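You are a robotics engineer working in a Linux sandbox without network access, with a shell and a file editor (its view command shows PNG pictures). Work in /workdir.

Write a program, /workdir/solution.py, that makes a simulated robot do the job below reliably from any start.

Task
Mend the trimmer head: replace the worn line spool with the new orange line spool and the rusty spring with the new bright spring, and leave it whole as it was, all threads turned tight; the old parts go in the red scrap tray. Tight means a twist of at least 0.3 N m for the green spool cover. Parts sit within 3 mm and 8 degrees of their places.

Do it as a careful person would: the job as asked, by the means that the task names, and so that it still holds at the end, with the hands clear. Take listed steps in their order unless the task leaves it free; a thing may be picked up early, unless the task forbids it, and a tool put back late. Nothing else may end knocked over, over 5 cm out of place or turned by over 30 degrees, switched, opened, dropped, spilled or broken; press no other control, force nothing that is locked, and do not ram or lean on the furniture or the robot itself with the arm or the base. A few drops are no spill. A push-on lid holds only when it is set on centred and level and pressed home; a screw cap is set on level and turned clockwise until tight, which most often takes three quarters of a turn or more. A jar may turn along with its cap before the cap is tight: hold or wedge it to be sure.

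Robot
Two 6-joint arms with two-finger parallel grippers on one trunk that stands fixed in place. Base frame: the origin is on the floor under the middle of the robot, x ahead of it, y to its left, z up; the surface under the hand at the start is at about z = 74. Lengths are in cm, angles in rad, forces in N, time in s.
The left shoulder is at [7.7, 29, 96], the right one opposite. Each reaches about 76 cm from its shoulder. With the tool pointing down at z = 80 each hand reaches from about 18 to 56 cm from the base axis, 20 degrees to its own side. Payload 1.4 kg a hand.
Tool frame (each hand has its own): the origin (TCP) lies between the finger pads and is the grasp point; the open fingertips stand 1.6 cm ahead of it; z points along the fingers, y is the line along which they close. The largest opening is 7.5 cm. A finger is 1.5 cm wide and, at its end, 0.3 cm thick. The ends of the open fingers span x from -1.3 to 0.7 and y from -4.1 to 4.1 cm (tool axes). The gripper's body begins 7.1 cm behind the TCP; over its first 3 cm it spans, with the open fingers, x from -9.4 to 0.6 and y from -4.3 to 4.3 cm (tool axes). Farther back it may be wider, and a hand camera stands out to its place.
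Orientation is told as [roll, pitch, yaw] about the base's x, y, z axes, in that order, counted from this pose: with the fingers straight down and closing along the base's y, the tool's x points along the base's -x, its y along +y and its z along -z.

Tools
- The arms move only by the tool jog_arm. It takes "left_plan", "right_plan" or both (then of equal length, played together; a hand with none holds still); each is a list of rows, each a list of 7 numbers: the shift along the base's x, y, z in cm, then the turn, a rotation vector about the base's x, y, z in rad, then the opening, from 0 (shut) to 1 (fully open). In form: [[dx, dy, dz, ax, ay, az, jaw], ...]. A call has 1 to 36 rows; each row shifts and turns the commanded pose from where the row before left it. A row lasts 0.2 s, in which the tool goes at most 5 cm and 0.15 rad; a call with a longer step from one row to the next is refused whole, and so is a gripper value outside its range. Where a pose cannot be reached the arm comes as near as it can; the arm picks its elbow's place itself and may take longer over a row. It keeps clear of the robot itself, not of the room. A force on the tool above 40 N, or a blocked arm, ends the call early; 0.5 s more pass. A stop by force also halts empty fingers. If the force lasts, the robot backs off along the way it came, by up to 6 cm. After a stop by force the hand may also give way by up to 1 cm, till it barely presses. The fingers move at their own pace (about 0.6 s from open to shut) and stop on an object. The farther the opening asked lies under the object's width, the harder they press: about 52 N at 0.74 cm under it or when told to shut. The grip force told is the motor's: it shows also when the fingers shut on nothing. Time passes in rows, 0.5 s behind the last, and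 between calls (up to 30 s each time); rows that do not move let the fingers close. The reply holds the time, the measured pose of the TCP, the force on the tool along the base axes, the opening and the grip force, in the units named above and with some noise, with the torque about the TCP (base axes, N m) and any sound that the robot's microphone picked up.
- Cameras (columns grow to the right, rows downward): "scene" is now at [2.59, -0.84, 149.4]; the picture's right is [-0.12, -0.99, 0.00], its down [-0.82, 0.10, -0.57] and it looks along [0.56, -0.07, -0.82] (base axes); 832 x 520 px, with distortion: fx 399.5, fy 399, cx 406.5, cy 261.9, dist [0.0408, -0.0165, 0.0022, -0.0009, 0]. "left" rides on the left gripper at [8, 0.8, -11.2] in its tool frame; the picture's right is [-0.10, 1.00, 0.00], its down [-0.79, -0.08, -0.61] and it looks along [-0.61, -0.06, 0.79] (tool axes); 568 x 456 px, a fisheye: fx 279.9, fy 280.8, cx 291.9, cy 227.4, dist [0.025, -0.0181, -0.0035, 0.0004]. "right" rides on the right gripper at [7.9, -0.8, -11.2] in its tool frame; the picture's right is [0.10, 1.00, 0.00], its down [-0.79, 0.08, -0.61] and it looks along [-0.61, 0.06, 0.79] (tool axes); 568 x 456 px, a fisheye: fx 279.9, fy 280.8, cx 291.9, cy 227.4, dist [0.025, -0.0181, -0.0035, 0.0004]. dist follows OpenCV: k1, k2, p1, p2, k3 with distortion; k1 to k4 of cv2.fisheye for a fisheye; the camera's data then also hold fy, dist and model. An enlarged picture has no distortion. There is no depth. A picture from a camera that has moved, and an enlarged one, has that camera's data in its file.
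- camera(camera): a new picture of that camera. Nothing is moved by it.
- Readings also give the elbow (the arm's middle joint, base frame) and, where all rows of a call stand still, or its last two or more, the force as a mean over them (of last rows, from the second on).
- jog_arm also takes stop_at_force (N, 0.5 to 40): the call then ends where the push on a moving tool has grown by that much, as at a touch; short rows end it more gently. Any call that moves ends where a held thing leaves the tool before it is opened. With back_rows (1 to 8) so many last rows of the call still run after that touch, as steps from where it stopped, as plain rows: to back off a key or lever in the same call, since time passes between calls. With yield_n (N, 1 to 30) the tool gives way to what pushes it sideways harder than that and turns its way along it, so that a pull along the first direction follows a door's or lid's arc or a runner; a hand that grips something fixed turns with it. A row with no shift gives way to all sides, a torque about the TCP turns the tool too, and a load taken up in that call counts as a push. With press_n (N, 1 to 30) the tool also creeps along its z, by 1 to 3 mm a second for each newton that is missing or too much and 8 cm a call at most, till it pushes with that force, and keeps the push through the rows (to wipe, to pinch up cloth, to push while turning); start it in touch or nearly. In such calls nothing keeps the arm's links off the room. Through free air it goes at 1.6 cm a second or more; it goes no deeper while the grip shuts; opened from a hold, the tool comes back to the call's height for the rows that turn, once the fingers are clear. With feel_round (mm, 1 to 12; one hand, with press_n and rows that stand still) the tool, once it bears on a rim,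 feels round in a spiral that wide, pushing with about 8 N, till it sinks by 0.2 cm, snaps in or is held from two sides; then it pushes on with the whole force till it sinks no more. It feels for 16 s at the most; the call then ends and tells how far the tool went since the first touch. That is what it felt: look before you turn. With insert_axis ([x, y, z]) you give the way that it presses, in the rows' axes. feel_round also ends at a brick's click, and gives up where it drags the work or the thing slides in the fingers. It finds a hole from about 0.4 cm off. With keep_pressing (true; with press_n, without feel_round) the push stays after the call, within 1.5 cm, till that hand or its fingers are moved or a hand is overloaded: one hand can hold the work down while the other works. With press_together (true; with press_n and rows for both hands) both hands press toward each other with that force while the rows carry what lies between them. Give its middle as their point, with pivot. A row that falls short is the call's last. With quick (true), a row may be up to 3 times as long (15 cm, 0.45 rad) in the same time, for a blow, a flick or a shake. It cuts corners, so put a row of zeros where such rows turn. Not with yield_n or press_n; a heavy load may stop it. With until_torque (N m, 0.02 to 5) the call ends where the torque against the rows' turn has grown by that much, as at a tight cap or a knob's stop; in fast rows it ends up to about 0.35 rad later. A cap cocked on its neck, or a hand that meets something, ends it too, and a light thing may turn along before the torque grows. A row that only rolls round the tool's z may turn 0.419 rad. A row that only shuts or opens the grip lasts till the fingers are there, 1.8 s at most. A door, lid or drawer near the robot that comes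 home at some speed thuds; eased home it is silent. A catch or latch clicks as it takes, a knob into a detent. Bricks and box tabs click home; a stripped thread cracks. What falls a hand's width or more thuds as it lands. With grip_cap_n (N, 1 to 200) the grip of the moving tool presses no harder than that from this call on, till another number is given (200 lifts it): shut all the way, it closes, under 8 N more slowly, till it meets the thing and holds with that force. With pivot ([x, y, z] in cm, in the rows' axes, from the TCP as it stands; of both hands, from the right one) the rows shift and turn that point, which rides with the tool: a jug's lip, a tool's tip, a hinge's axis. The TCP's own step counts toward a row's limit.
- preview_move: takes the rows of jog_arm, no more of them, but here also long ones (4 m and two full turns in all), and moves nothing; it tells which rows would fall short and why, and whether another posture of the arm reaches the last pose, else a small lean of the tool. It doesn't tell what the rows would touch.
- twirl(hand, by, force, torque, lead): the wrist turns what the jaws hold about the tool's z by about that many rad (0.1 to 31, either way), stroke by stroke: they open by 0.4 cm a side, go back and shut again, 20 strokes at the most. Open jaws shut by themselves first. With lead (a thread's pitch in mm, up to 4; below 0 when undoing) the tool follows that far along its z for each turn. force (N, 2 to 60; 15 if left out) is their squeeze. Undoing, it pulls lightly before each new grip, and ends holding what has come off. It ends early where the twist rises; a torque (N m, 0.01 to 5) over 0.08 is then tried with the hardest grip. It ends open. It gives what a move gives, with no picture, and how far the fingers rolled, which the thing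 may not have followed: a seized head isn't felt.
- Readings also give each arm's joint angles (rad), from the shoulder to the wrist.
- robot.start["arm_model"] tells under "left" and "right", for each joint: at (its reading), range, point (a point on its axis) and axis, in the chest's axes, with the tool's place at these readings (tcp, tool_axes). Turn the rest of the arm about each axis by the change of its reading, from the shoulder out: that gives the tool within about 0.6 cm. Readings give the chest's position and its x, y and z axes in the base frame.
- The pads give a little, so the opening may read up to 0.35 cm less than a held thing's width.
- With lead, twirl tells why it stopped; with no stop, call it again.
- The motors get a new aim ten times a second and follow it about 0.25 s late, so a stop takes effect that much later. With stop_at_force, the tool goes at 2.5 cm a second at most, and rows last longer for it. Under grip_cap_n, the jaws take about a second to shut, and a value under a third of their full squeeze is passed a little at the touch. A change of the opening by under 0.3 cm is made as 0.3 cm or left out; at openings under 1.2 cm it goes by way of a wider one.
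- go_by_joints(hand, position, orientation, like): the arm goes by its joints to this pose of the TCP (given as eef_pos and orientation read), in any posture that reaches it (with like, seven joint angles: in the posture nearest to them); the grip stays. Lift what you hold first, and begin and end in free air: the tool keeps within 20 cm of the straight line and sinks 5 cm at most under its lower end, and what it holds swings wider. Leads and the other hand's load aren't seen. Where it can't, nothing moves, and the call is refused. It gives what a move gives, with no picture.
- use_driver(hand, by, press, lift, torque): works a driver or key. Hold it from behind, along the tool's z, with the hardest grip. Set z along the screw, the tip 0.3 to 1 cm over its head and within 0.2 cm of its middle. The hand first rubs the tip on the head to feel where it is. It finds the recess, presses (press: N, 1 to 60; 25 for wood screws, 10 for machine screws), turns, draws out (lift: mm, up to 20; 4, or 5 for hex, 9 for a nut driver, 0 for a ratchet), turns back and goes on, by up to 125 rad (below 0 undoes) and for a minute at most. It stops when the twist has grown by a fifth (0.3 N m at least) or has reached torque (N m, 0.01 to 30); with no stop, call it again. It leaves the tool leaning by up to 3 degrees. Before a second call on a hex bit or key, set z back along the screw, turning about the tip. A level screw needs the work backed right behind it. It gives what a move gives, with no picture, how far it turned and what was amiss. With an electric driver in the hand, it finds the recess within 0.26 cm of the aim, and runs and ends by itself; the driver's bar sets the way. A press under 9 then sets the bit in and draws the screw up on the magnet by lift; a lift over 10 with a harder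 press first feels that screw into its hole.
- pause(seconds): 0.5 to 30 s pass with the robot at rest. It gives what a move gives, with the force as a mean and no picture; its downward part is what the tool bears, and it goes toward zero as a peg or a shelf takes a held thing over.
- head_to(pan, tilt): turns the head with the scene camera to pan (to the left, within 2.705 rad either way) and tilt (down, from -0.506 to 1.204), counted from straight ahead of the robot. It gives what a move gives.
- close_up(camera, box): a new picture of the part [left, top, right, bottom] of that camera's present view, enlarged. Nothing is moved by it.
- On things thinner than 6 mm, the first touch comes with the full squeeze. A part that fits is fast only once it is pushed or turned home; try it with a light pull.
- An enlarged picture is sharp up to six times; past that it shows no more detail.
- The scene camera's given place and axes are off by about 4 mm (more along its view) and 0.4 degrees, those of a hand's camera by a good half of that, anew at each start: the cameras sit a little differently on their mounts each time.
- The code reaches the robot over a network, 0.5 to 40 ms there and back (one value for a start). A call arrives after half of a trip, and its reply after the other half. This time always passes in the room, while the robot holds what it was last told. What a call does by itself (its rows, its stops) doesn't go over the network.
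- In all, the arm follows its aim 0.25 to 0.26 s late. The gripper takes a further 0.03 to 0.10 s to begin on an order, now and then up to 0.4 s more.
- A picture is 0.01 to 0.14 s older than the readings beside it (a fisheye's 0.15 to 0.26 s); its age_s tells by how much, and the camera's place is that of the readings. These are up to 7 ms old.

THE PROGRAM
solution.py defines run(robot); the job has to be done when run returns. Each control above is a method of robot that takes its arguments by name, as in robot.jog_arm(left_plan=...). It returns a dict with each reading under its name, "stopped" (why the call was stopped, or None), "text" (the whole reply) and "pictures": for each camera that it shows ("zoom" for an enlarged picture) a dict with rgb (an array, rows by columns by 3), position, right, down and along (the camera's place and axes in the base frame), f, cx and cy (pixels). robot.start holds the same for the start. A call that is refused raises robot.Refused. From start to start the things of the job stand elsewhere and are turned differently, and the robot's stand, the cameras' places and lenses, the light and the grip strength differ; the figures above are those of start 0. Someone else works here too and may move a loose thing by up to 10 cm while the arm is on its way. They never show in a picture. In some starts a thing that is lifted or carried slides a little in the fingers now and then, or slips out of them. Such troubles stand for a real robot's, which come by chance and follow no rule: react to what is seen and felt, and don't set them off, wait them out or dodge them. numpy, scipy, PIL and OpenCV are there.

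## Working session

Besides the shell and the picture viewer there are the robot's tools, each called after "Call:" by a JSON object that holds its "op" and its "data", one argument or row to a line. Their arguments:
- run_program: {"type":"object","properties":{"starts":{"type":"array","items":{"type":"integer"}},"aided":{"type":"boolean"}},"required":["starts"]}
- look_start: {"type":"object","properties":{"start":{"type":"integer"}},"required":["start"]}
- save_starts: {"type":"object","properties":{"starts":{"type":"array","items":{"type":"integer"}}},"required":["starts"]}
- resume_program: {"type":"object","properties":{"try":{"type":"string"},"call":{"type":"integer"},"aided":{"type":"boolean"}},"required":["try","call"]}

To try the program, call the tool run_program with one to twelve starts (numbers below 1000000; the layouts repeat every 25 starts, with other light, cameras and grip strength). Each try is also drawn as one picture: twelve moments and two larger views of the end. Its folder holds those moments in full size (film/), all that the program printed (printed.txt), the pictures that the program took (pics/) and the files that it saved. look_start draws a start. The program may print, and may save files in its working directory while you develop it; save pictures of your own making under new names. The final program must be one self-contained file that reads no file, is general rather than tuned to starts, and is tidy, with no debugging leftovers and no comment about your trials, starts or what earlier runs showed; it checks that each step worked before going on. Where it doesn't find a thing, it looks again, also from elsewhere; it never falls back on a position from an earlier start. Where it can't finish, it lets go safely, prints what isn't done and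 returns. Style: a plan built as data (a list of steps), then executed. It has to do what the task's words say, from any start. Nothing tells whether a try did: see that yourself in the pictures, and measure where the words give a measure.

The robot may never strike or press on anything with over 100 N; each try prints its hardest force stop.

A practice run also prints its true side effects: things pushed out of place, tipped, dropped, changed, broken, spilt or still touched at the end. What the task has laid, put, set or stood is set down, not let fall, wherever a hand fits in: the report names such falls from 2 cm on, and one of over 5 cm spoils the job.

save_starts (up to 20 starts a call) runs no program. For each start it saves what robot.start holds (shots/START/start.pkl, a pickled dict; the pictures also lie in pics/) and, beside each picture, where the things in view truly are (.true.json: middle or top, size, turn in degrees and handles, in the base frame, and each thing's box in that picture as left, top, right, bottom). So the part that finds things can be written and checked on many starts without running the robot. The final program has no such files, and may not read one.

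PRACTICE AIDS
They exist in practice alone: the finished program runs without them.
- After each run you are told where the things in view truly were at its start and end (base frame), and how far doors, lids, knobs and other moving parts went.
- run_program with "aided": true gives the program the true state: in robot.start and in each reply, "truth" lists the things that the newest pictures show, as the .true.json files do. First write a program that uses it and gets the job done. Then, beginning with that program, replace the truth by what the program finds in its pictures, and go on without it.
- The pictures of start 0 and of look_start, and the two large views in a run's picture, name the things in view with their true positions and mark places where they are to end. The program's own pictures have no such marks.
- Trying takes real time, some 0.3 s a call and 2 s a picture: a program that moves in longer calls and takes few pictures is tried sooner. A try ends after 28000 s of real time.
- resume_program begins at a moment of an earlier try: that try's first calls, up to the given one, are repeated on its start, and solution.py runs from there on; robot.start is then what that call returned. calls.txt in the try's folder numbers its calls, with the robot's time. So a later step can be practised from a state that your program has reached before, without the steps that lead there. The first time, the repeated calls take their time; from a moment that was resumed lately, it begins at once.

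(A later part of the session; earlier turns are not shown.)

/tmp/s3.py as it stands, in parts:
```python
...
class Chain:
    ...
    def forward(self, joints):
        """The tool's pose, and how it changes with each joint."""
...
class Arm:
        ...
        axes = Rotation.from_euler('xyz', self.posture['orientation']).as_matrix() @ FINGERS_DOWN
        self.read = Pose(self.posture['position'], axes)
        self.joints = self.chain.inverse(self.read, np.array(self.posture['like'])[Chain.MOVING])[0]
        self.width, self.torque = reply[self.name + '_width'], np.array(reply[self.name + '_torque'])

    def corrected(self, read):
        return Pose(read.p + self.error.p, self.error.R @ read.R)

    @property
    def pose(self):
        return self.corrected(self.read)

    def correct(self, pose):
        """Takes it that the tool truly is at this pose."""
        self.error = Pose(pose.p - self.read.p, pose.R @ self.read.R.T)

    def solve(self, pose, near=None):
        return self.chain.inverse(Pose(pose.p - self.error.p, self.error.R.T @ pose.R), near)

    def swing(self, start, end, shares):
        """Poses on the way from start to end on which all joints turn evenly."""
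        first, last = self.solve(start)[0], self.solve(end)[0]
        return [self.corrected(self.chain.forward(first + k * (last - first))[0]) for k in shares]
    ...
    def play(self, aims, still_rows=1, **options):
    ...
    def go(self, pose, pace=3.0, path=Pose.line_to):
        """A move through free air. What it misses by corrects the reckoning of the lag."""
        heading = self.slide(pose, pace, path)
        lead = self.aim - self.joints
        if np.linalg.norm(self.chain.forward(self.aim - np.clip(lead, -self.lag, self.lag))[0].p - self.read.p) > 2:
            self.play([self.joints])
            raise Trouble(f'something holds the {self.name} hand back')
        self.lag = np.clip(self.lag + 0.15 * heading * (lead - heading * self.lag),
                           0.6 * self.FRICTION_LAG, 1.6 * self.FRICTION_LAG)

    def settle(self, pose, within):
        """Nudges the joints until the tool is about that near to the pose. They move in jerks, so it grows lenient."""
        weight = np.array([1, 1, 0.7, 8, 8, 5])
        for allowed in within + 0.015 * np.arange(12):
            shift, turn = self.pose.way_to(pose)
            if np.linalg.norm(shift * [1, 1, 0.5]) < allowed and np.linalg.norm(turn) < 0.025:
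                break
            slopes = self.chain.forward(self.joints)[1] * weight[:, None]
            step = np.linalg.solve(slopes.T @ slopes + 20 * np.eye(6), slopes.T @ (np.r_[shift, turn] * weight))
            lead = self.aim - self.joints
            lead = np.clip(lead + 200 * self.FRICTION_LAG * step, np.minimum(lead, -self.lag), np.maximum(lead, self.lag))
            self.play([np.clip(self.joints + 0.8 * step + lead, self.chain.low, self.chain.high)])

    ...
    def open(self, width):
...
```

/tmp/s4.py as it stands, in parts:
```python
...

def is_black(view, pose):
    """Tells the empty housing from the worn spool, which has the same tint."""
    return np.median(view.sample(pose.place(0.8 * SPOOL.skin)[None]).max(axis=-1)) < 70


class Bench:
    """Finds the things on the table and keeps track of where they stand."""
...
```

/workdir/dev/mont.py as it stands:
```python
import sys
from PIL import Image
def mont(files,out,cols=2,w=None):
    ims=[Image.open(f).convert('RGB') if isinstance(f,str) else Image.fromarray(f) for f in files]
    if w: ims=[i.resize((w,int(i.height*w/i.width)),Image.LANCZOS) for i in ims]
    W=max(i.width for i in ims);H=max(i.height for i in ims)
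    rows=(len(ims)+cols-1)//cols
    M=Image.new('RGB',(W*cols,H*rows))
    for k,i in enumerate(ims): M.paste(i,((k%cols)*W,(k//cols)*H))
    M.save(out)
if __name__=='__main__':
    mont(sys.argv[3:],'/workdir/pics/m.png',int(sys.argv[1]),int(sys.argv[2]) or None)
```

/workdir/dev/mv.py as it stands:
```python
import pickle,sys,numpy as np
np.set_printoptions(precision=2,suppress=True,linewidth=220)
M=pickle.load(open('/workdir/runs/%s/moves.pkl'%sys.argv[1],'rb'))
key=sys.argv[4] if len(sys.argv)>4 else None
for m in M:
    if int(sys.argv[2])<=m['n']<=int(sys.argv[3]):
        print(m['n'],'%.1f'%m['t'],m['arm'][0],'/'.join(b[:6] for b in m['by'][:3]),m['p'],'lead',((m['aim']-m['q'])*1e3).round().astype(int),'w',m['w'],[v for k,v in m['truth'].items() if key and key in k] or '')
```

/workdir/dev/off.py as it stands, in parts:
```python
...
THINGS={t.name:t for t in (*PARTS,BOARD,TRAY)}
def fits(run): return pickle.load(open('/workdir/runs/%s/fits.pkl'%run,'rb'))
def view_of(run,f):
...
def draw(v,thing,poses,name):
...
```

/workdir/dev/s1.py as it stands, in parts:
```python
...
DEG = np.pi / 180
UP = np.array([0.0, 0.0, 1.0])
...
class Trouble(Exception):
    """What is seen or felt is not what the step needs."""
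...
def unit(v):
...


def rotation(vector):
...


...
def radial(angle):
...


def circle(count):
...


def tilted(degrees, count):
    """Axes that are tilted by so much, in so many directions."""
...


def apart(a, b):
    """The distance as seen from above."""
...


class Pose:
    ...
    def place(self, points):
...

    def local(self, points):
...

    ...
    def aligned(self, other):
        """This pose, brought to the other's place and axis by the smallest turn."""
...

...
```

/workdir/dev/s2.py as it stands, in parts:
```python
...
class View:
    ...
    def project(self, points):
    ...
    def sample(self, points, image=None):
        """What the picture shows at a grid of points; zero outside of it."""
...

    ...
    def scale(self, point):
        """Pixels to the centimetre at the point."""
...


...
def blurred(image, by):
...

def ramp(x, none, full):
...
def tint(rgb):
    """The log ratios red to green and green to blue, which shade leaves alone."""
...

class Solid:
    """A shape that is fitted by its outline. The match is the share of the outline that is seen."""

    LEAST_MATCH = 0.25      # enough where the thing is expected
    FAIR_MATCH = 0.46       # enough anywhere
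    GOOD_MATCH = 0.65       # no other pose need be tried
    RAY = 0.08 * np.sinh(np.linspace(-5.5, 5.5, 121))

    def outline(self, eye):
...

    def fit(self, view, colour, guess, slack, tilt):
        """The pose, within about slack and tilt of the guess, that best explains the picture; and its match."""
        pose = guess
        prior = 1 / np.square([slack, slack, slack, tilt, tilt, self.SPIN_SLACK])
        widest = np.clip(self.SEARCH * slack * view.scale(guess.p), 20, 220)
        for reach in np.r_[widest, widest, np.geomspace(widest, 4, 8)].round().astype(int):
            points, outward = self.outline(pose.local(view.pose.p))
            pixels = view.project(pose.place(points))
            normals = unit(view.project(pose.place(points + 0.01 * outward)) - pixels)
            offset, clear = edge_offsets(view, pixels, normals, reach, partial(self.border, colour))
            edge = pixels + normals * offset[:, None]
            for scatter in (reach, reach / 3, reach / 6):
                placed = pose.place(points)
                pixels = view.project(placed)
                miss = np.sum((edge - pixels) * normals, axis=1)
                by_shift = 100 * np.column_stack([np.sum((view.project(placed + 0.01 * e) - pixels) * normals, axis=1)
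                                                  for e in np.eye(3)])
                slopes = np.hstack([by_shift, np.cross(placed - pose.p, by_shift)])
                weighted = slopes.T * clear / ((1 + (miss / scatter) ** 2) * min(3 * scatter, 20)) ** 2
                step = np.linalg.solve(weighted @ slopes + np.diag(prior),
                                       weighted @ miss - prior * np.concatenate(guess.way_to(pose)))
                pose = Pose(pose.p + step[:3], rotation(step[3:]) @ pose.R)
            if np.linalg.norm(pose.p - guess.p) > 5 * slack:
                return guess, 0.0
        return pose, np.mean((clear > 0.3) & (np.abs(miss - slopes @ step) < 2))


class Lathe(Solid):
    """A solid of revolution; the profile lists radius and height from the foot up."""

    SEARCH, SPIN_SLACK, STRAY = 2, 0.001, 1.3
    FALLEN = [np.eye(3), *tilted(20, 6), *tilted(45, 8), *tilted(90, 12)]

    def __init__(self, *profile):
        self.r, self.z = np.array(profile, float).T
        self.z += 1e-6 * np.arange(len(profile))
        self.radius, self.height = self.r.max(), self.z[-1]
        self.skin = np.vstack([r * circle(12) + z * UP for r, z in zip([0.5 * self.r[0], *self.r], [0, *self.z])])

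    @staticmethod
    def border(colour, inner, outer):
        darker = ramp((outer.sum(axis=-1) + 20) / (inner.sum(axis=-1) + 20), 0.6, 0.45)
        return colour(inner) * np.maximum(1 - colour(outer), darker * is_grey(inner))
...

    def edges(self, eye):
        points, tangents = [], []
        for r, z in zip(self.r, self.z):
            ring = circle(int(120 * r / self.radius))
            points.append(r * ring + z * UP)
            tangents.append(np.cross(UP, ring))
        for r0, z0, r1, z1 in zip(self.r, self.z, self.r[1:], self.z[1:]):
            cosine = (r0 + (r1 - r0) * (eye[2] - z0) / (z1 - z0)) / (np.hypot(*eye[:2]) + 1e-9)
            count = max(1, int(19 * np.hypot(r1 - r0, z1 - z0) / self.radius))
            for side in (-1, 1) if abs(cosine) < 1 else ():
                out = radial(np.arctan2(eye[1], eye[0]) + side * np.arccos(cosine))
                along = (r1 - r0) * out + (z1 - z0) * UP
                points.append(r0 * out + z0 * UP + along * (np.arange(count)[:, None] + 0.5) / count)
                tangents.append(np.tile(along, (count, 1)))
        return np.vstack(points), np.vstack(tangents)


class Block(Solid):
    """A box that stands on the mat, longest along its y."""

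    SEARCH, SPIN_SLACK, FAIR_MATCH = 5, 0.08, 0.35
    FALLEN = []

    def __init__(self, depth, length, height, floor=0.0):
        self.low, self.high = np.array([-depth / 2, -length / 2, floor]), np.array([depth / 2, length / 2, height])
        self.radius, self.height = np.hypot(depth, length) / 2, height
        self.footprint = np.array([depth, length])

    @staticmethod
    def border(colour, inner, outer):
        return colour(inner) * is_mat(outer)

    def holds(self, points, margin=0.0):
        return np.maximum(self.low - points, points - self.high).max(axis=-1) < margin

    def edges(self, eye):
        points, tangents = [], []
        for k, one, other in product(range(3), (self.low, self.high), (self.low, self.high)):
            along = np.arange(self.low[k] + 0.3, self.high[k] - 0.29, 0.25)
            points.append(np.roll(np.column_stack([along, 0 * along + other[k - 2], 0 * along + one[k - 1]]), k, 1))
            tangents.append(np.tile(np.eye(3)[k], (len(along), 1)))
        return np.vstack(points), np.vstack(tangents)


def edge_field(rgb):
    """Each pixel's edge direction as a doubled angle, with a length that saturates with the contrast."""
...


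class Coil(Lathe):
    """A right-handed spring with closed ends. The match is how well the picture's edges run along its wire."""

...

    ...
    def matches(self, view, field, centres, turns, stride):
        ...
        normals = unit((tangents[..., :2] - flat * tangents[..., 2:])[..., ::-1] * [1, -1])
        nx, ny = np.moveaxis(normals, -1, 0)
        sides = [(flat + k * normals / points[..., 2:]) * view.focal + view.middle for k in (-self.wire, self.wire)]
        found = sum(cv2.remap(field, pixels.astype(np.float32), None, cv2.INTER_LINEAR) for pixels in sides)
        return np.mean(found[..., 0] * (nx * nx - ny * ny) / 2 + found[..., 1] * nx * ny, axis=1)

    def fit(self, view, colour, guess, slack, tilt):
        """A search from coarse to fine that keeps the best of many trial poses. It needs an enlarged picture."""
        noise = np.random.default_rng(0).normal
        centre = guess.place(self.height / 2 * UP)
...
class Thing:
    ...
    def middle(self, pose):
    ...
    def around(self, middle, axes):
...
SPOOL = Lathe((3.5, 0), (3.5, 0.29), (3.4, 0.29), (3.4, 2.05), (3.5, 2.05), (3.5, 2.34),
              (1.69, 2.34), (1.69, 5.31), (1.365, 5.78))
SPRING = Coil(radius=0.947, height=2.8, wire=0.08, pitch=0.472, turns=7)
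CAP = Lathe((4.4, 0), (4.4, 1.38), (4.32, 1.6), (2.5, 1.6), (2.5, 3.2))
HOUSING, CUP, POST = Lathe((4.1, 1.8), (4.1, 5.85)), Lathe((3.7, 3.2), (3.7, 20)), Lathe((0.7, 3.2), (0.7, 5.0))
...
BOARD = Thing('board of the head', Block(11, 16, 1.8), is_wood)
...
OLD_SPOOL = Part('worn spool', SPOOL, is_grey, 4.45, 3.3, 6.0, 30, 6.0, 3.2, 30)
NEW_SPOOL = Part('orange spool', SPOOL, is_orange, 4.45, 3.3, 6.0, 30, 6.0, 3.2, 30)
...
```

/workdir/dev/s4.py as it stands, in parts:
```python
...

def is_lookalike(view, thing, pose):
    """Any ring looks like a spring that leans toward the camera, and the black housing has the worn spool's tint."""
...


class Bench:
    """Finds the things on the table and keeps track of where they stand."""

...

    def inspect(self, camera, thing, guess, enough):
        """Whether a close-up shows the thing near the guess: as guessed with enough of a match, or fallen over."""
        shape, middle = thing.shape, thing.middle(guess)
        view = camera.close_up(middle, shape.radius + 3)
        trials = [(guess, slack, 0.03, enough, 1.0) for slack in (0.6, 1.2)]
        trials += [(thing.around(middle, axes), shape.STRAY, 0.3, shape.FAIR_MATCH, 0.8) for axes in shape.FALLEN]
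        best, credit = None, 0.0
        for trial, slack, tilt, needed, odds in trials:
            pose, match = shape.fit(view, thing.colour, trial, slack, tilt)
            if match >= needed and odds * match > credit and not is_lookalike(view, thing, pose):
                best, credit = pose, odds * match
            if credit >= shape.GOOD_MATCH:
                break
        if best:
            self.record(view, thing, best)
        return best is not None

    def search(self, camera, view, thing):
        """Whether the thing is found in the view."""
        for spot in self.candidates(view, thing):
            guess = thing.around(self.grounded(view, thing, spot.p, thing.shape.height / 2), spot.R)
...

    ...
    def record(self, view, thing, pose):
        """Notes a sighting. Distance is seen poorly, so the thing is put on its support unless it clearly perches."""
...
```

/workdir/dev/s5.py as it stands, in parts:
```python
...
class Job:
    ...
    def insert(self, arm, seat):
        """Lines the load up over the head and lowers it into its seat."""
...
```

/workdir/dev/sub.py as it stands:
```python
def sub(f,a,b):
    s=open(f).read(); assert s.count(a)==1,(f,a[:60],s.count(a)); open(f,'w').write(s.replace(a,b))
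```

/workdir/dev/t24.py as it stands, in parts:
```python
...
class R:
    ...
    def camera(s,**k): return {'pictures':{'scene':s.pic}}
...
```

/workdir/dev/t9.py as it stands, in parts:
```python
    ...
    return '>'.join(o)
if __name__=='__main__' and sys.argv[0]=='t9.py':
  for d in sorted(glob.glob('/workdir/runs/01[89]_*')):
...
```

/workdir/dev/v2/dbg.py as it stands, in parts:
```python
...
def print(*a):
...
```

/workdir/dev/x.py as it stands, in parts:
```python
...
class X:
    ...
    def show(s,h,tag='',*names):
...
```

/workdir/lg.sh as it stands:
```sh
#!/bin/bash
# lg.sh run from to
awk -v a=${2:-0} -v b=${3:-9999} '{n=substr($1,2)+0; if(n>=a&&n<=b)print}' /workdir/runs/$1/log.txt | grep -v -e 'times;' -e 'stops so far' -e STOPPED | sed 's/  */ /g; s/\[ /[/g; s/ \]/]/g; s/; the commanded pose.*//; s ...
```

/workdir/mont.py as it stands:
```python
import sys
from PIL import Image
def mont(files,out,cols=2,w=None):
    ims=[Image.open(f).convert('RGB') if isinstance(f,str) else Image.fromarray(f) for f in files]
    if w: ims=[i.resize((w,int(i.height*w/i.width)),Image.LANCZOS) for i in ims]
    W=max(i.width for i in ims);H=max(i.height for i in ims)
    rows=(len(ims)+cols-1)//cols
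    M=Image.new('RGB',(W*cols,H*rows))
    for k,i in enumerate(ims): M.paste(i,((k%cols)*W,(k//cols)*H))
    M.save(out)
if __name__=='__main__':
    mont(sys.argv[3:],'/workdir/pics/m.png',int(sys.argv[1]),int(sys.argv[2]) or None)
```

```bash
cd /workdir && ./lg.sh 029_start20 25 135 | grep -e settle -e grip -e 'H spool' | cut -c1-150; ./lg.sh 029_start20 335 360 | grep -e settle -e grip -e 'H spool' | cut -c1-150;  python3 dev/mv.py 029_start20 340 357 'green spool cover' | cut -c1-200
```

```text
[36 37s] fit#16 H spool cover m0.87 [51.13 -12.11 79.43] d [-0.03 0.16 0.1] ax [0.6 0.1] ([51.0, -12.0, 80.2], -90.0, 0)
[43 45s] settle [-0.19 -0.23 0.27] 0.8 -> [0.02 -0.06 0.19] 0.3 in 6
[44 47s] grip [51.2 -12.01 81.38] 5.01 ([51.0, -12.0, 80.2], -90.0, 0)
[58 76s] fit#17 H spool cover m0.86 [51.1 -12.14 79.53] d [-0.05 0.14 0.11] ax [0.4 0.1] ([51.0, -12.0, 80.3], 54.0, 0)
[63 82s] settle [-0.14 0.01 0.27] 0.6 -> [-0.11 -0.01 0.22] 0.5 in 4
[64 84s] grip [51.15 -12.13 81.48] 4.93 ([51.0, -12.0, 80.3], 55.0, 0)
[78 114s] fit#18 H spool cover m0.86 [51.1 -12.15 79.64] d [-0.05 0.12 0.11] ax [0.2 0.2] ([51.0, -12.0, 80.4], -160.0, 0)
[82 119s] settle [-0.46 -0.11 0.31] 0.6 -> [0.01 0.05 0.28] 0.3 in 3
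[83 121s] grip [51.21 -12.16 81.64] 4.98 ([51.0, -12.0, 80.4], -159.0, 0)
[97 150s] fit#19 H spool cover m0.89 [51.1 -12.14 79.77] d [-0.05 0.13 0.13] ax [0.2 0.2] ([51.0, -12.0, 80.6], -13.0, 0)
[105 159s] settle [-0.22 -0.08 0.27] 0.8 -> [-0.17 -0.07 0.18] 0.7 in 7
[106 161s] grip [51.1 -12.02 81.69] 5.04 ([51.0, -12.0, 80.6], -13.0, 0)
[120 190s] fit#20 H spool cover m0.90 [51.11 -12.14 79.89] d [-0.04 0.13 0.12] ax [0.3 0.2] ([51.0, -12.0, 80.7], 134.0, 0)
[128 199s] settle [-0.43 -0.09 0.29] 1.2 -> [-0.19 -0.06 0.2] 0.9 in 7
[129 201s] grip [51.17 -12.06 81.78] 5.07 ([51.0, -12.0, 80.7], 134.0, 0)
[338 521s] fit#73 H spool cover m1.00 [36.54 -9.51 74.74] d [-0.11 0.08 0.02] ax [0.1 -0.3] ([36.5, -9.3, 75.6], -141.0, 0)
[341 524s] fit#74 H spool cover m0.99 [36.4 -9.52 74.62] d [-0.14 -0. -0.12] ax [0.4 -0.4] ([36.5, -9.3, 75.6], -141.0, 0)
[354 538s] settle [-0.32 -0.18 0.25] 1.1 -> [0.4 0.27 0.17] 1.7 in 12
[355 540s] grip [36.04 -9.8 76.54] 5.1 ([37.3, -9.0, 75.6], -141.0, 0)
340 524.2 r carrie/close_/sight [36.17 -9.73 78.4 ] lead [ -9  18  21 -23 -18 -12] w 7.5 [([36.5, -9.3, 75.6], -141.0, 0)]
342 526.5 r follow/slide/go [35.93 -9.82 76.59] lead [ -7  31  25 -48 -15  -7] w 7.5 [([36.5, -9.3, 75.6], -141.0, 0)]
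343 527.4 r settle/pick/bring [35.95 -9.82 76.58] lead [ -8  38  17 -61 -15  -7] w 7.5 [([36.5, -9.3, 75.6], -141.0, 0)]
344 528.3 r settle/pick/bring [35.96 -9.81 76.57] lead [ -9  45   9 -75 -16  -7] w 7.5 [([36.5, -9.3, 75.6], -141.0, 0)]
345 529.3 r settle/pick/bring [35.98 -9.81 76.55] lead [-10  50   4 -89 -17  -7] w 7.5 [([36.6, -9.3, 75.6], -141.0, 0)]
346 530.2 r settle/pick/bring [37.01 -9.24 76.56] lead [ -7  50   1 -51 -15  -5] w 7.5 [([37.7, -8.7, 75.6], -141.0, 0)]
347 531.1 r settle/pick/bring [36.95 -9.21 76.56] lead [ -3  30  30   1 -15  -5] w 7.5 [([37.7, -8.7, 75.6], -141.0, 0)]
348 532.1 r settle/pick/bring [36.92 -9.21 76.6 ] lead [ -1  14  37  35 -14  -6] w 7.5 [([37.7, -8.7, 75.6], -141.0, 0)]
349 533.0 r settle/pick/bring [36.88 -9.21 76.62] lead [  0  11  38  55 -14  -9] w 7.5 [([37.7, -8.7, 75.6], -141.0, 0)]
350 533.9 r settle/pick/bring [36.76 -9.17 76.57] lead [ -2  20  40  73 -14  -9] w 7.5 [([37.7, -8.7, 75.6], -141.0, 0)]
351 534.9 r settle/pick/bring [36.77 -9.32 76.55] lead [ -4  26  45  84 -12  -8] w 7.5 [([37.7, -8.7, 75.6], -141.0, 0)]
352 535.8 r settle/pick/bring [36.73 -9.34 76.54] lead [ -2  28  48  97 -10  -5] w 7.5 [([37.7, -8.7, 75.6], -141.0, 0)]
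353 536.7 r settle/pick/bring [36.68 -9.36 76.52] lead [ -1  30  47 113  -9  -1] w 7.5 [([37.7, -8.7, 75.6], -141.0, 0)]
354 537.7 r settle/pick/bring [36.65 -9.37 76.51] lead [  0  33  47 128  -7   2] w 7.5 [([37.6, -8.7, 75.6], -141.0, 0)]
355 539.8 r shut/pick/bring [36.04 -9.8  76.54] lead [-1 38 46 95 -9  5] w 5.1 [([37.3, -9.0, 75.6], -141.0, 0)]
356 543.3 r follow/slide/go [ 35.82 -10.    79.38] lead [  0 -29 -19  10  -9   6] w 5.1 [([36.8, -9.4, 78.2], -141.0, 2)]
357 547.5 r follow/slide/go [ 35.66 -10.2   87.13] lead [  2 -28 -26  19  -9   8] w 5.1 [([36.6, -9.5, 85.9], -141.0, 2)]
```

```bash
cd /workdir/dev && python3 - <<'EOF'
from sub import sub
sub('s3.py','''    def solve(self, pose, near=None):''','''    @property
    def strain(self):
        """How far the aim lies from the tool, beyond what friction accounts for."""
        lead = np.clip(self.aim - self.joints, -self.lag, self.lag)
        return np.linalg.norm(self.chain.forward(self.aim - lead)[0].p - self.read.p)

    def solve(self, pose, near=None):''')
sub('s3.py','''        lead = self.aim - self.joints
        if np.linalg.norm(self.chain.forward(self.aim - np.clip(lead, -self.lag, self.lag))[0].p - self.read.p) > 2:
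            self.play([self.joints])
            raise Trouble(f'something holds the {self.name} hand back')
        self.lag = np.clip(self.lag + 0.15 * heading * (lead - heading * self.lag),
                           0.6 * self.FRICTION_LAG, 1.6 * self.FRICTION_LAG)
''','''        if self.strain > 2:
            return self.ease_off(pose)
        self.lag = np.clip(self.lag + 0.15 * heading * (self.aim - self.joints - heading * self.lag),
                           0.6 * self.FRICTION_LAG, 1.6 * self.FRICTION_LAG)

    def ease_off(self, pose):
        """Stops pushing toward the pose, which is trouble unless the tool is nearly there."""
        self.play([self.joints])
        if np.linalg.norm(self.pose.p - pose.p) > 0.6:
            raise Trouble(f'something holds the {self.name} hand back')
''')
sub('s3.py','''                break
            slopes = self.chain.forward(self.joints)[1] * weight[:, None]
''','''                break
            if self.strain > 1.2:
                return self.ease_off(pose)
            slopes = self.chain.forward(self.joints)[1] * weight[:, None]
''')
EOF
cat > t28.py <<'EOF'
exec(open('off.py').read())
from collections import defaultdict
def rim(view, pose, r, z, slack=0.5):
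    pixels = view.project(pose.place(r * circle(60) + z * UP))
    tx, ty = unit(np.roll(pixels, 1, axis=0) - np.roll(pixels, -1, axis=0)).T
    step = 0.04 * view.scale(pose.p)
    shifts = step * np.array(list(product(range(-12, 13), repeat=2)))
    found = cv2.remap(blurred(edge_field(view.rgb), step/2), (pixels + shifts[:, None]).astype(np.float32), None, cv2.INTER_LINEAR)
    return np.mean(found[..., 0] * (ty * ty - tx * tx) - 2 * found[..., 1] * tx * ty, axis=1).max()
if __name__=='__main__':
  M=defaultdict(list)
  for d in sorted(glob.glob('/workdir/runs/029_*')[::2]+glob.glob('/workdir/runs/03[12]_start[24569]')):
    run=d.split('/')[-1]; G=defaultdict(list)
    for f in fits(run):
        if THINGS[f['thing']].shape in (SPOOL,CAP) and f['truth']: G[f['k']].append(f)
    for F in G.values():
        f=max(F,key=lambda f:f['match']); T=THINGS[f['thing']]; P=Pose(*f['fit']); t=f['truth']
        if f['match']<0.3 or apart(T.middle(P),np.array(t[0]))>3: continue
        v=view_of(run,f); top=P.local(v.pose.p)[2]>T.shape.height/2
        r,z={(SPOOL,True):(1.365,5.78),(SPOOL,False):(1.13,0),(CAP,True):(2.5,3.2),(CAP,False):(1.8,1.3)}[T.shape,bool(top)]
        M[f['thing'],'S' if f['view'][0][2]>130 else 'H','right' if abs(P.tilt/DEG-t[2])<15 else 'WRONG'].append((round(float(rim(v,P,r,z)),3),run[:3]+run[9:],f['n']))
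  for k,v in sorted(M.items()):
    v.sort(); print(k,len(v),'median',v[len(v)//2][0],v[:4] if 'right' in k else v[-4:])
EOF
timeout 550 python3 t28.py
```

```text
('orange spool', 'H', 'WRONG') 10 median 0.113 [(0.116, '0329', 492), (0.116, '0329', 562), (0.117, '0329', 655), (0.128, '0329', 703)]
('orange spool', 'H', 'right') 47 median 0.365 [(0.282, '02929', 289), (0.303, '0324', 362), (0.304, '0319', 463), (0.322, '02917', 334)]
('orange spool', 'S', 'WRONG') 4 median 0.312 [(0.199, '0329', 681), (0.3, '0329', 611), (0.312, '0329', 399), (0.327, '0329', 470)]
('orange spool', 'S', 'right') 132 median 0.323 [(0.271, '0324', 186), (0.272, '0319', 17), (0.275, '0329', 314), (0.276, '0314', 208)]
('spool cover', 'H', 'WRONG') 30 median 0.211 [(0.225, '0325', 493), (0.226, '0325', 589), (0.228, '0314', 218), (0.241, '0314', 245)]
('spool cover', 'H', 'right') 220 median 0.5 [(0.041, '0314', 150), (0.213, '0314', 155), (0.298, '0314', 168), (0.306, '0325', 457)]
('spool cover', 'S', 'WRONG') 19 median 0.159 [(0.165, '0314', 206), (0.166, '0314', 289), (0.166, '0325', 581), (0.17, '0314', 182)]
('spool cover', 'S', 'right') 172 median 0.521 [(0.255, '0314', 139), (0.343, '02918', 15), (0.344, '0324', 15), (0.35, '0312', 15)]
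('worn spool', 'H', 'WRONG') 10 median 0.116 [(0.121, '0322', 349), (0.127, '0322', 294), (0.128, '0322', 239), (0.133, '0322', 267)]
('worn spool', 'H', 'right') 16 median 0.375 [(0.338, '02918', 191), (0.34, '0324', 227), (0.352, '0326', 195), (0.358, '02922', 196)]
('worn spool', 'S', 'WRONG') 7 median 0.121 [(0.121, '0322', 308), (0.123, '0324', 206), (0.127, '0322', 226), (0.259, '0324', 184)]
('worn spool', 'S', 'right') 40 median 0.309 [(0.275, '02918', 518), (0.284, '02917', 540), (0.285, '02918', 205), (0.287, '02924', 197)]
```

```bash
cd /workdir/dev && cat > /tmp/ed.py <<'EOF'
import sys; sys.path.insert(0,'/workdir/dev')
from sub import sub
s=open('s2.py').read()
a=s.index('def edge_field('); b=s.index('class Coil(')
ef=s[a:b]; s=s[:a]+s[b:]
s=s.replace('class Solid:',ef+'''def along_edges(field, pixels, normals):
    """How well the edges at each row of pixels run square to the normals."""
    found, (nx, ny) = cv2.remap(field, pixels.astype(np.float32), None, cv2.INTER_LINEAR), np.moveaxis(normals, -1, 0)
    return np.mean(found[..., 0] * (nx * nx - ny * ny) + found[..., 1] * 2 * nx * ny, axis=1)


class Solid:''')
open('s2.py','w').write(s)
sub('s2.py','''        nx, ny = np.moveaxis(normals, -1, 0)
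        sides = [(flat + k * normals / points[..., 2:]) * view.focal + view.middle for k in (-self.wire, self.wire)]
        found = sum(cv2.remap(field, pixels.astype(np.float32), None, cv2.INTER_LINEAR) for pixels in sides)
        return np.mean(found[..., 0] * (nx * nx - ny * ny) / 2 + found[..., 1] * nx * ny, axis=1)
''','''        sides = [(flat + k * normals / points[..., 2:]) * view.focal + view.middle for k in (-self.wire, self.wire)]
        return np.mean([along_edges(field, pixels, normals) for pixels in sides], axis=0)

    def credence(self, view, pose):
        """Any ring looks like a spring that leans straight toward the camera."""
        return float(pose.tilt < 10 * DEG or abs(pose.R[:, 2] @ unit(pose.p - view.pose.p)) < 0.93)
''')
sub('s2.py','''    def fit(self, view, colour, guess, slack, tilt):
        """The pose, within''','''    def credence(self, view, pose):
        """How far a fitted pose is to be believed against others that match as well."""
        return 1.0

    def fit(self, view, colour, guess, slack, tilt):
        """The pose, within''')
sub('s2.py','''    """A solid of revolution; the profile lists radius and height from the foot up."""
''','''    """A solid of revolution. The profile lists radius and height from the foot up; rims, those that mark its ends."""
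''')
sub('s2.py','''*tilted(45, 8), *tilted(90, 12)]

    def __init__(self, *profile):
''','''*tilted(45, 8), *tilted(90, 12), *tilted(125, 10), *tilted(180, 1)]

    def __init__(self, *profile, rims=None):
        self.rims = rims
''')
sub('s2.py','''    def edges(self, eye):
        points, tangents = [], []
        for r, z in zip(self.r, self.z):
''','''    def credence(self, view, pose):
        """The outline is much the same from both ends, so the rim that marks the nearer one has to show."""
        r, z = self.rims[int(pose.local(view.pose.p)[2] > self.height / 2)]
        pixels, step = view.project(pose.place(r * circle(60) + z * UP)), 0.04 * view.scale(pose.p)
        normals = unit(np.gradient(pixels, axis=0))[:, ::-1] * [1, -1]
        shifts = step * np.array(list(product(range(-12, 13), repeat=2)))
        field = blurred(edge_field(view.rgb), step / 2)
        return ramp(along_edges(field, pixels + shifts[:, None], normals).max(), 0.08, 0.3)

    def edges(self, eye):
        points, tangents = [], []
        for r, z in zip(self.r, self.z):
''')
sub('s2.py',"(1.69, 5.31), (1.365, 5.78))","(1.69, 5.31), (1.365, 5.78), rims=[(1.13, 0), (1.365, 5.78)])")
sub('s2.py',"(2.5, 1.6), (2.5, 3.2))","(2.5, 1.6), (2.5, 3.2), rims=[(1.8, 1.3), (2.5, 3.2)])")
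s=open('s4.py').read(); a=s.index('def is_lookalike('); b=s.index('class Bench:')
s=s[:a]+'''def is_black(view, pose):
    """Tells the empty housing from the worn spool, which has the same tint."""
    return np.median(view.sample(pose.place(0.8 * SPOOL.skin)[None]).max(axis=-1)) < 70


'''+s[b:]
a=s.index('    def inspect('); b=s.index('    def search(')
s=s[:a]+'''    def inspect(self, camera, thing, guess, enough):
        """Whether a close-up shows the thing near the guess: as guessed with enough of a match, or fallen over."""
        shape, middle, square = thing.shape, thing.middle(guess), 0.08 if camera.arm else 0.03
        view = camera.close_up(middle, shape.radius + 3)
        trials = [(guess.R, 0.6, square, enough, 1.0), (guess.aligned(Pose()).R, 1.2, square, enough, 1.0)]
        trials += [(axes, shape.STRAY, 0.3, shape.FAIR_MATCH, 0.8) for axes in shape.FALLEN]
        best, credit = None, 0.0
        for axes, slack, tilt, needed, odds in trials:
            pose, match = shape.fit(view, thing.colour, thing.around(middle, axes), slack, tilt)
            if match >= needed and not (thing is OLD_SPOOL and is_black(view, pose)):
                earned = odds * match * shape.credence(view, pose)
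                if earned > credit:
                    best, credit = pose, earned
            if credit >= shape.GOOD_MATCH:
                break
        if best:
            self.record(view, thing, best)
        return best is not None

'''+s[b:]
open('s4.py','w').write(s)
EOF
python3 /tmp/ed.py && cat > t29.py <<'EOF'
exec(open('off.py').read())
class Cam:
    def __init__(s,v): s.v=v; s.arm=v.pose.p[2]<130
    def close_up(s,*a): return s.v
log=[]
for C in (Solid,Coil):
    def spy(s,*a,f0=C.fit):
        r=f0(s,*a); log.append((round(r[1]*s.credence(a[0],r[0]),2) if r[1]>0.2 else 0,'%.2f@%d'%(r[1],r[0].tilt/DEG))); return r
    C.fit=spy
cases='032_start2:226:worn 032_start2:234:worn 032_start9:392:orange 032_start9:399:orange 032_start9:444:orange 032_start13:353:bright 032_start13:362:bright 032_start14:338:bright 032_start5:490:cover 032_start5:581:cover 031_start4:182:cover 031_start4:139:cover 031_start4:150:cover 032_start4:184:worn 032_start4:206:worn 031_start14:280:worn'.split()
for a in (sys.argv[2:] or cases)[int(sys.argv[1])::2]:
    run,n,th=a.split(':'); A=fits(run); F=[f for f in A if f['n']>=int(n) and th in f['thing']]; f=F[0]; v=view_of(run,f); T=THINGS[f['thing']]
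    b=Bench(None); fb=max([x for x in A if x['thing']==BOARD.name and x['view'][0][2]>130],key=lambda f:f['match']); b.record(view_of(run,fb),BOARD,Pose(*fb['fit']))
    log.clear(); t=time.time(); ok=b.inspect(Cam(v),T,Pose(*f['guess']),T.shape.LEAST_MATCH)
    print(a,'SH'[int(Cam(v).arm)],f['truth'],ok and (T.middle(b.known[T]).round(1).tolist(),round(b.known[T].tilt/DEG)),' '.join('%.2f:%s'%x for x in sorted(log)[::-1][:4]),'%.0fs'%(time.time()-t),flush=True)
EOF
export OMP_NUM_THREADS=1; timeout 500 python3 t29.py 0 > /tmp/a & timeout 500 python3 t29.py 1 > /tmp/b; wait; cat /tmp/a /tmp/b | sort
```

```text
031_start14:280:worn S ([63.1, -40.6, 76.7], -174.0, 120) ([63.9, -41.3, 76.8], 120) 0.48:0.48@120 0.33:0.33@114 0.22:0.37@81 0.15:0.24@79 5s
031_start4:139:cover S ([54.4, 12.5, 80.4], -93.0, 59) ([54.2, 12.2, 80.9], 57) 0.51:0.64@58 0.51:0.63@58 0.51:0.51@57 0.50:0.63@58 4s
031_start4:150:cover H ([54.4, 12.5, 80.4], -93.0, 59) False 0.42:0.42@31 0.12:0.21@10 0.11:0.26@12 0.09:0.30@2 4s
031_start4:182:cover S ([32.5, 3.4, 75.6], 65.0, 180) ([33.3, 3.4, 76.3], 124) 0.72:0.72@124 0.72:0.72@122 0.70:0.70@168 0.67:0.67@168 5s
032_start13:353:bright S ([37.9, 1.8, 75.4], -2.0, 0) ([38.9, 1.6, 75.2], 0) 0.41:0.41@1 0.25:0.25@19 1s
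032_start13:362:bright H ([37.9, 1.8, 75.4], -2.0, 0) ([39.9, 0.4, 75.2], 0) 0.50:0.50@1 0.00:0.14@48 1s
032_start14:338:bright H ([48.7, -16.2, 78.1], 159.0, 90) ([49.2, -16.5, 78.4], 90) 0.33:0.33@90 0.33:0.33@89 0.31:0.31@90 0.25:0.25@76 6s
032_start2:226:worn S ([53.3, -17.6, 76.7], 30.0, 122) ([53.4, -17.0, 75.9], 121) 0.83:0.83@120 0.77:0.77@121 0.71:0.71@136 0.47:0.47@120 7s
032_start2:234:worn H ([53.3, -17.6, 76.7], 30.0, 122) ([53.6, -16.4, 75.4], 122) 0.65:0.65@122 0.23:0.30@85 0.21:0.40@35 0.21:0.21@138 7s
032_start4:184:worn S ([50.8, 12.9, 80.6], -92.0, 9) ([51.7, 12.1, 78.9], 41) 0.40:0.50@40 0.35:0.37@41 0.31:0.31@39 0.29:0.43@0 7s
032_start4:206:worn S ([50.8, 12.9, 80.4], -92.0, 5) ([51.8, 13.0, 79.4], 0) 0.41:0.49@1 0.40:0.41@39 0.35:0.47@37 0.33:0.39@1 7s
032_start5:490:cover H ([38.1, 9.6, 75.6], 135.0, 180) ([38.0, 9.9, 75.8], 180) 0.95:0.95@179 0.59:0.97@1 0.59:0.97@1 0.58:0.99@1 4s
032_start5:581:cover S ([38.1, 9.6, 75.6], 135.0, 180) ([37.8, 9.8, 76.7], 179) 0.79:0.79@179 0.73:0.73@123 0.45:0.45@164 0.43:0.43@117 5s
032_start9:392:orange S ([42.7, 37.1, 77.5], 161.0, 90) ([43.8, 38.5, 75.4], 150) 0.30:0.31@33 0.28:0.29@35 0.19:0.53@149 0.18:0.51@151 7s
032_start9:399:orange S ([42.7, 37.1, 77.5], 161.0, 90) ([43.8, 38.3, 75.5], 148) 0.34:0.34@31 0.32:0.32@33 0.23:0.56@147 0.22:0.54@148 7s
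032_start9:444:orange H ([42.7, 37.1, 77.5], 161.0, 90) ([41.9, 35.5, 76.4], 37) 0.33:0.49@36 0.26:0.42@36 0.24:0.31@49 0.11:0.30@84 5s
```

```bash
cd /workdir/dev && cat > t30.py <<'EOF'
exec(open('off.py').read())
names=[]
for a in '032_start9:392:orange 031_start4:182:cover 032_start4:184:worn 031_start4:150:cover'.split():
    run,n,th=a.split(':'); A=fits(run); F=[f for f in A if f['n']>=int(n) and th in f['thing']]; f=F[0]; v=view_of(run,f); T=THINGS[f['thing']]
    t=f['truth']; R=[]
    for ax in tilted(t[2],12):
        p,m=T.shape.fit(v,T.colour,T.around(np.array(t[0])+[.2,.2,-.3],ax),1.3,0.15); R.append((m,p))
    m,p=max(R,key=lambda x:x[0]); print(a,np.array([x[0] for x in R]),T.middle(p),p.tilt/DEG,T.middle(Pose(*f['guess'])))
    draw(v,T,[p,Pose(*f['guess'])],'c%d'%len(names)); names.append('pics/c%d.png'%len(names))
import os; os.system('cd /workdir; python3 mont.py 4 400 '+' '.join(names))
EOF
timeout 500 python3 t30.py
```

```text
032_start9:392:orange [0.13 0.08 0.08 0.14 0.25 0.18 0.1  0.1  0.21 0.14 0.21 0.19] [43.09 38.11 78.71] 91.80850897319812 [43.88 39.45 76.24]
031_start4:182:cover [0.66 0.65 0.66 0.65 0.66 0.66 0.66 0.65 0.66 0.65 0.66 0.66] [33.01  3.34 75.06] 173.00317249702886 [34.    6.   77.54]
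032_start4:184:worn [0.28 0.29 0.37 0.36 0.36 0.31 0.38 0.39 0.38 0.47 0.58 0.58] [51.03 12.72 80.45] 6.950480708823897 [51.54 13.01 79.4 ]
031_start4:150:cover [0.09 0.11 0.11 0.6  0.03 0.14 0.09 0.19 0.11 0.12 0.12 0.11] [55.   12.48 79.68] 58.67645460348562 [54.38 12.25 80.51]
```

View /workdir/pics/m.png

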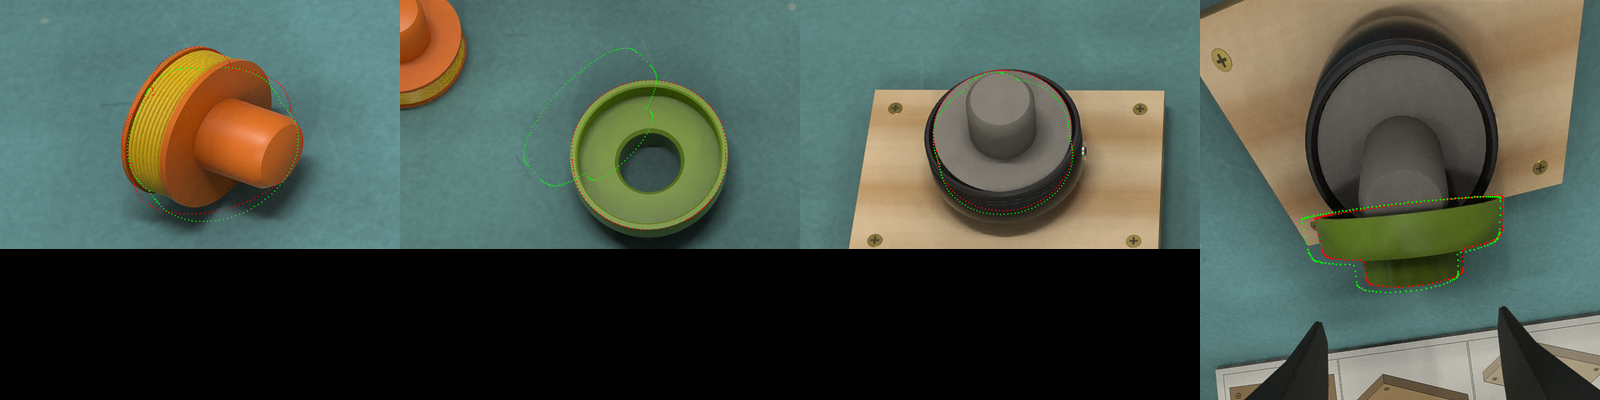

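```bash
cd /workdir/dev && cat > t31.py <<'EOF'
exec(open('off.py').read())
run='032_start9'; A=fits(run); f=[f for f in A if f['n']>=392 and 'orange' in f['thing']][0]; v=view_of(run,f); T=NEW_SPOOL
names=[]
for h in (161-90,161+90):
  ax=rotation(np.pi/2*radial((h+90)*DEG)); print(ax[:,2])
  g=T.around(np.array([43.1,37.6,77.3]),ax)
  for sl,ti in ((0.5,0.1),(1.3,0.3)):
    p,m=T.shape.fit(v,T.colour,g,sl,ti); print(h,sl,m,T.middle(p),p.R[:,2])
    draw(v,T,[p,g],'c%d'%len(names)); names.append('pics/c%d.png'%len(names))
import os; os.system('cd /workdir; python3 mont.py 4 400 '+' '.join(names))
EOF
timeout 500 python3 t31.py
```

```text
[0.33 0.95 0.  ]
71 0.5 0.1708542713567839 [43.01 38.52 77.57] [0.33 0.95 0.02]
71 1.3 0.5876288659793815 [43.48 40.26 77.94] [0.32 0.95 0.03]
[-0.33 -0.95  0.  ]
251 0.5 0.84375 [42.78 37.42 77.15] [-0.33 -0.95  0.  ]
251 1.3 0.8426395939086294 [42.78 37.42 77.16] [-0.33 -0.95  0.  ]
```

View /workdir/pics/m.png

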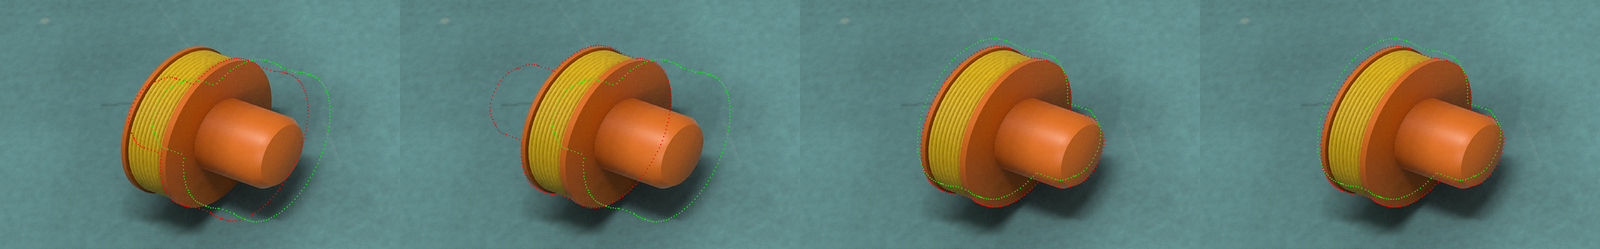

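```bash
cd /workdir/dev && python3 - <<'EOF'
from sub import sub
sub('s2.py',"tilt, tilt, self.SPIN_SLACK])","tilt, tilt, max(tilt, 0.08)])")
sub('s2.py',"SEARCH, SPIN_SLACK, STRAY = 2, 0.001, 1.3","SEARCH, STRAY = 2, 1.3")
sub('s2.py',"SEARCH, SPIN_SLACK, FAIR_MATCH = 5, 0.08, 0.35","SEARCH, FAIR_MATCH = 5, 0.35")
EOF
export OMP_NUM_THREADS=1; timeout 500 python3 t29.py 0 > /tmp/a & timeout 500 python3 t29.py 1 > /tmp/b; wait; cat /tmp/a /tmp/b | sort
```

```text
031_start14:280:worn S ([63.1, -40.6, 76.7], -174.0, 120) ([63.9, -41.3, 76.8], 120) 0.50:0.49@120 0.46:0.46@120 0.26:0.39@76 0.24:0.38@76 6s
031_start4:139:cover S ([54.4, 12.5, 80.4], -93.0, 59) ([54.0, 12.1, 81.1], 57) 0.55:0.55@56 0.55:0.55@56 0.49:0.49@56 0.48:0.64@58 4s
031_start4:150:cover H ([54.4, 12.5, 80.4], -93.0, 59) ([53.1, 12.8, 80.7], 0) 0.42:0.42@31 0.12:0.31@2 0.11:0.23@10 0.10:0.26@9 4s
031_start4:182:cover S ([32.5, 3.4, 75.6], 65.0, 180) ([33.5, 3.4, 76.1], 123) 0.74:0.74@122 0.72:0.72@126 0.72:0.72@123 0.72:0.72@122 6s
032_start13:353:bright S ([37.9, 1.8, 75.4], -2.0, 0) ([38.9, 1.6, 75.2], 0) 0.41:0.41@1 0.25:0.25@19 1s
032_start13:362:bright H ([37.9, 1.8, 75.4], -2.0, 0) ([39.9, 0.4, 75.2], 0) 0.50:0.50@1 0.00:0.14@48 1s
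032_start14:338:bright H ([48.7, -16.2, 78.1], 159.0, 90) ([49.2, -16.5, 78.4], 90) 0.33:0.33@90 0.33:0.33@89 0.31:0.31@90 0.25:0.25@76 6s
032_start2:226:worn S ([53.3, -17.6, 76.7], 30.0, 122) ([53.3, -17.0, 76.2], 121) 0.89:0.89@120 0.71:0.71@117 0.70:0.70@136 0.50:0.50@112 7s
032_start2:234:worn H ([53.3, -17.6, 76.7], 30.0, 122) False 0.34:0.44@83 0.25:0.26@127 0.22:0.41@35 0.22:0.25@85 6s
032_start4:184:worn S ([50.8, 12.9, 80.6], -92.0, 9) ([52.1, 13.1, 79.4], 0) 0.33:0.36@40 0.29:0.43@0 0.29:0.37@34 0.27:0.40@0 7s
032_start4:206:worn S ([50.8, 12.9, 80.4], -92.0, 5) ([51.8, 13.0, 79.4], 0) 0.41:0.49@1 0.33:0.40@41 0.32:0.39@1 0.27:0.38@34 7s
032_start5:490:cover H ([38.1, 9.6, 75.6], 135.0, 180) ([38.0, 9.9, 75.8], 180) 0.96:0.96@179 0.61:0.61@102 0.60:0.99@2 0.60:0.99@1 4s
032_start5:581:cover S ([38.1, 9.6, 75.6], 135.0, 180) ([38.0, 9.9, 77.8], 123) 0.75:0.75@178 0.75:0.75@123 0.75:0.75@123 0.73:0.73@124 6s
032_start9:392:orange S ([42.7, 37.1, 77.5], 161.0, 90) ([42.9, 37.5, 77.0], 89) 0.89:0.89@89 0.30:0.30@35 0.18:0.33@10 0.17:0.29@10 3s
032_start9:399:orange S ([42.7, 37.1, 77.5], 161.0, 90) ([43.1, 37.6, 76.6], 90) 0.91:0.91@89 0.63:0.63@89 0.32:0.32@31 0.31:0.32@33 3s
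032_start9:444:orange H ([42.7, 37.1, 77.5], 161.0, 90) ([41.7, 34.4, 76.0], 68) 0.29:0.43@36 0.16:0.23@48 0.12:0.58@67 0.08:0.41@86 5s
```

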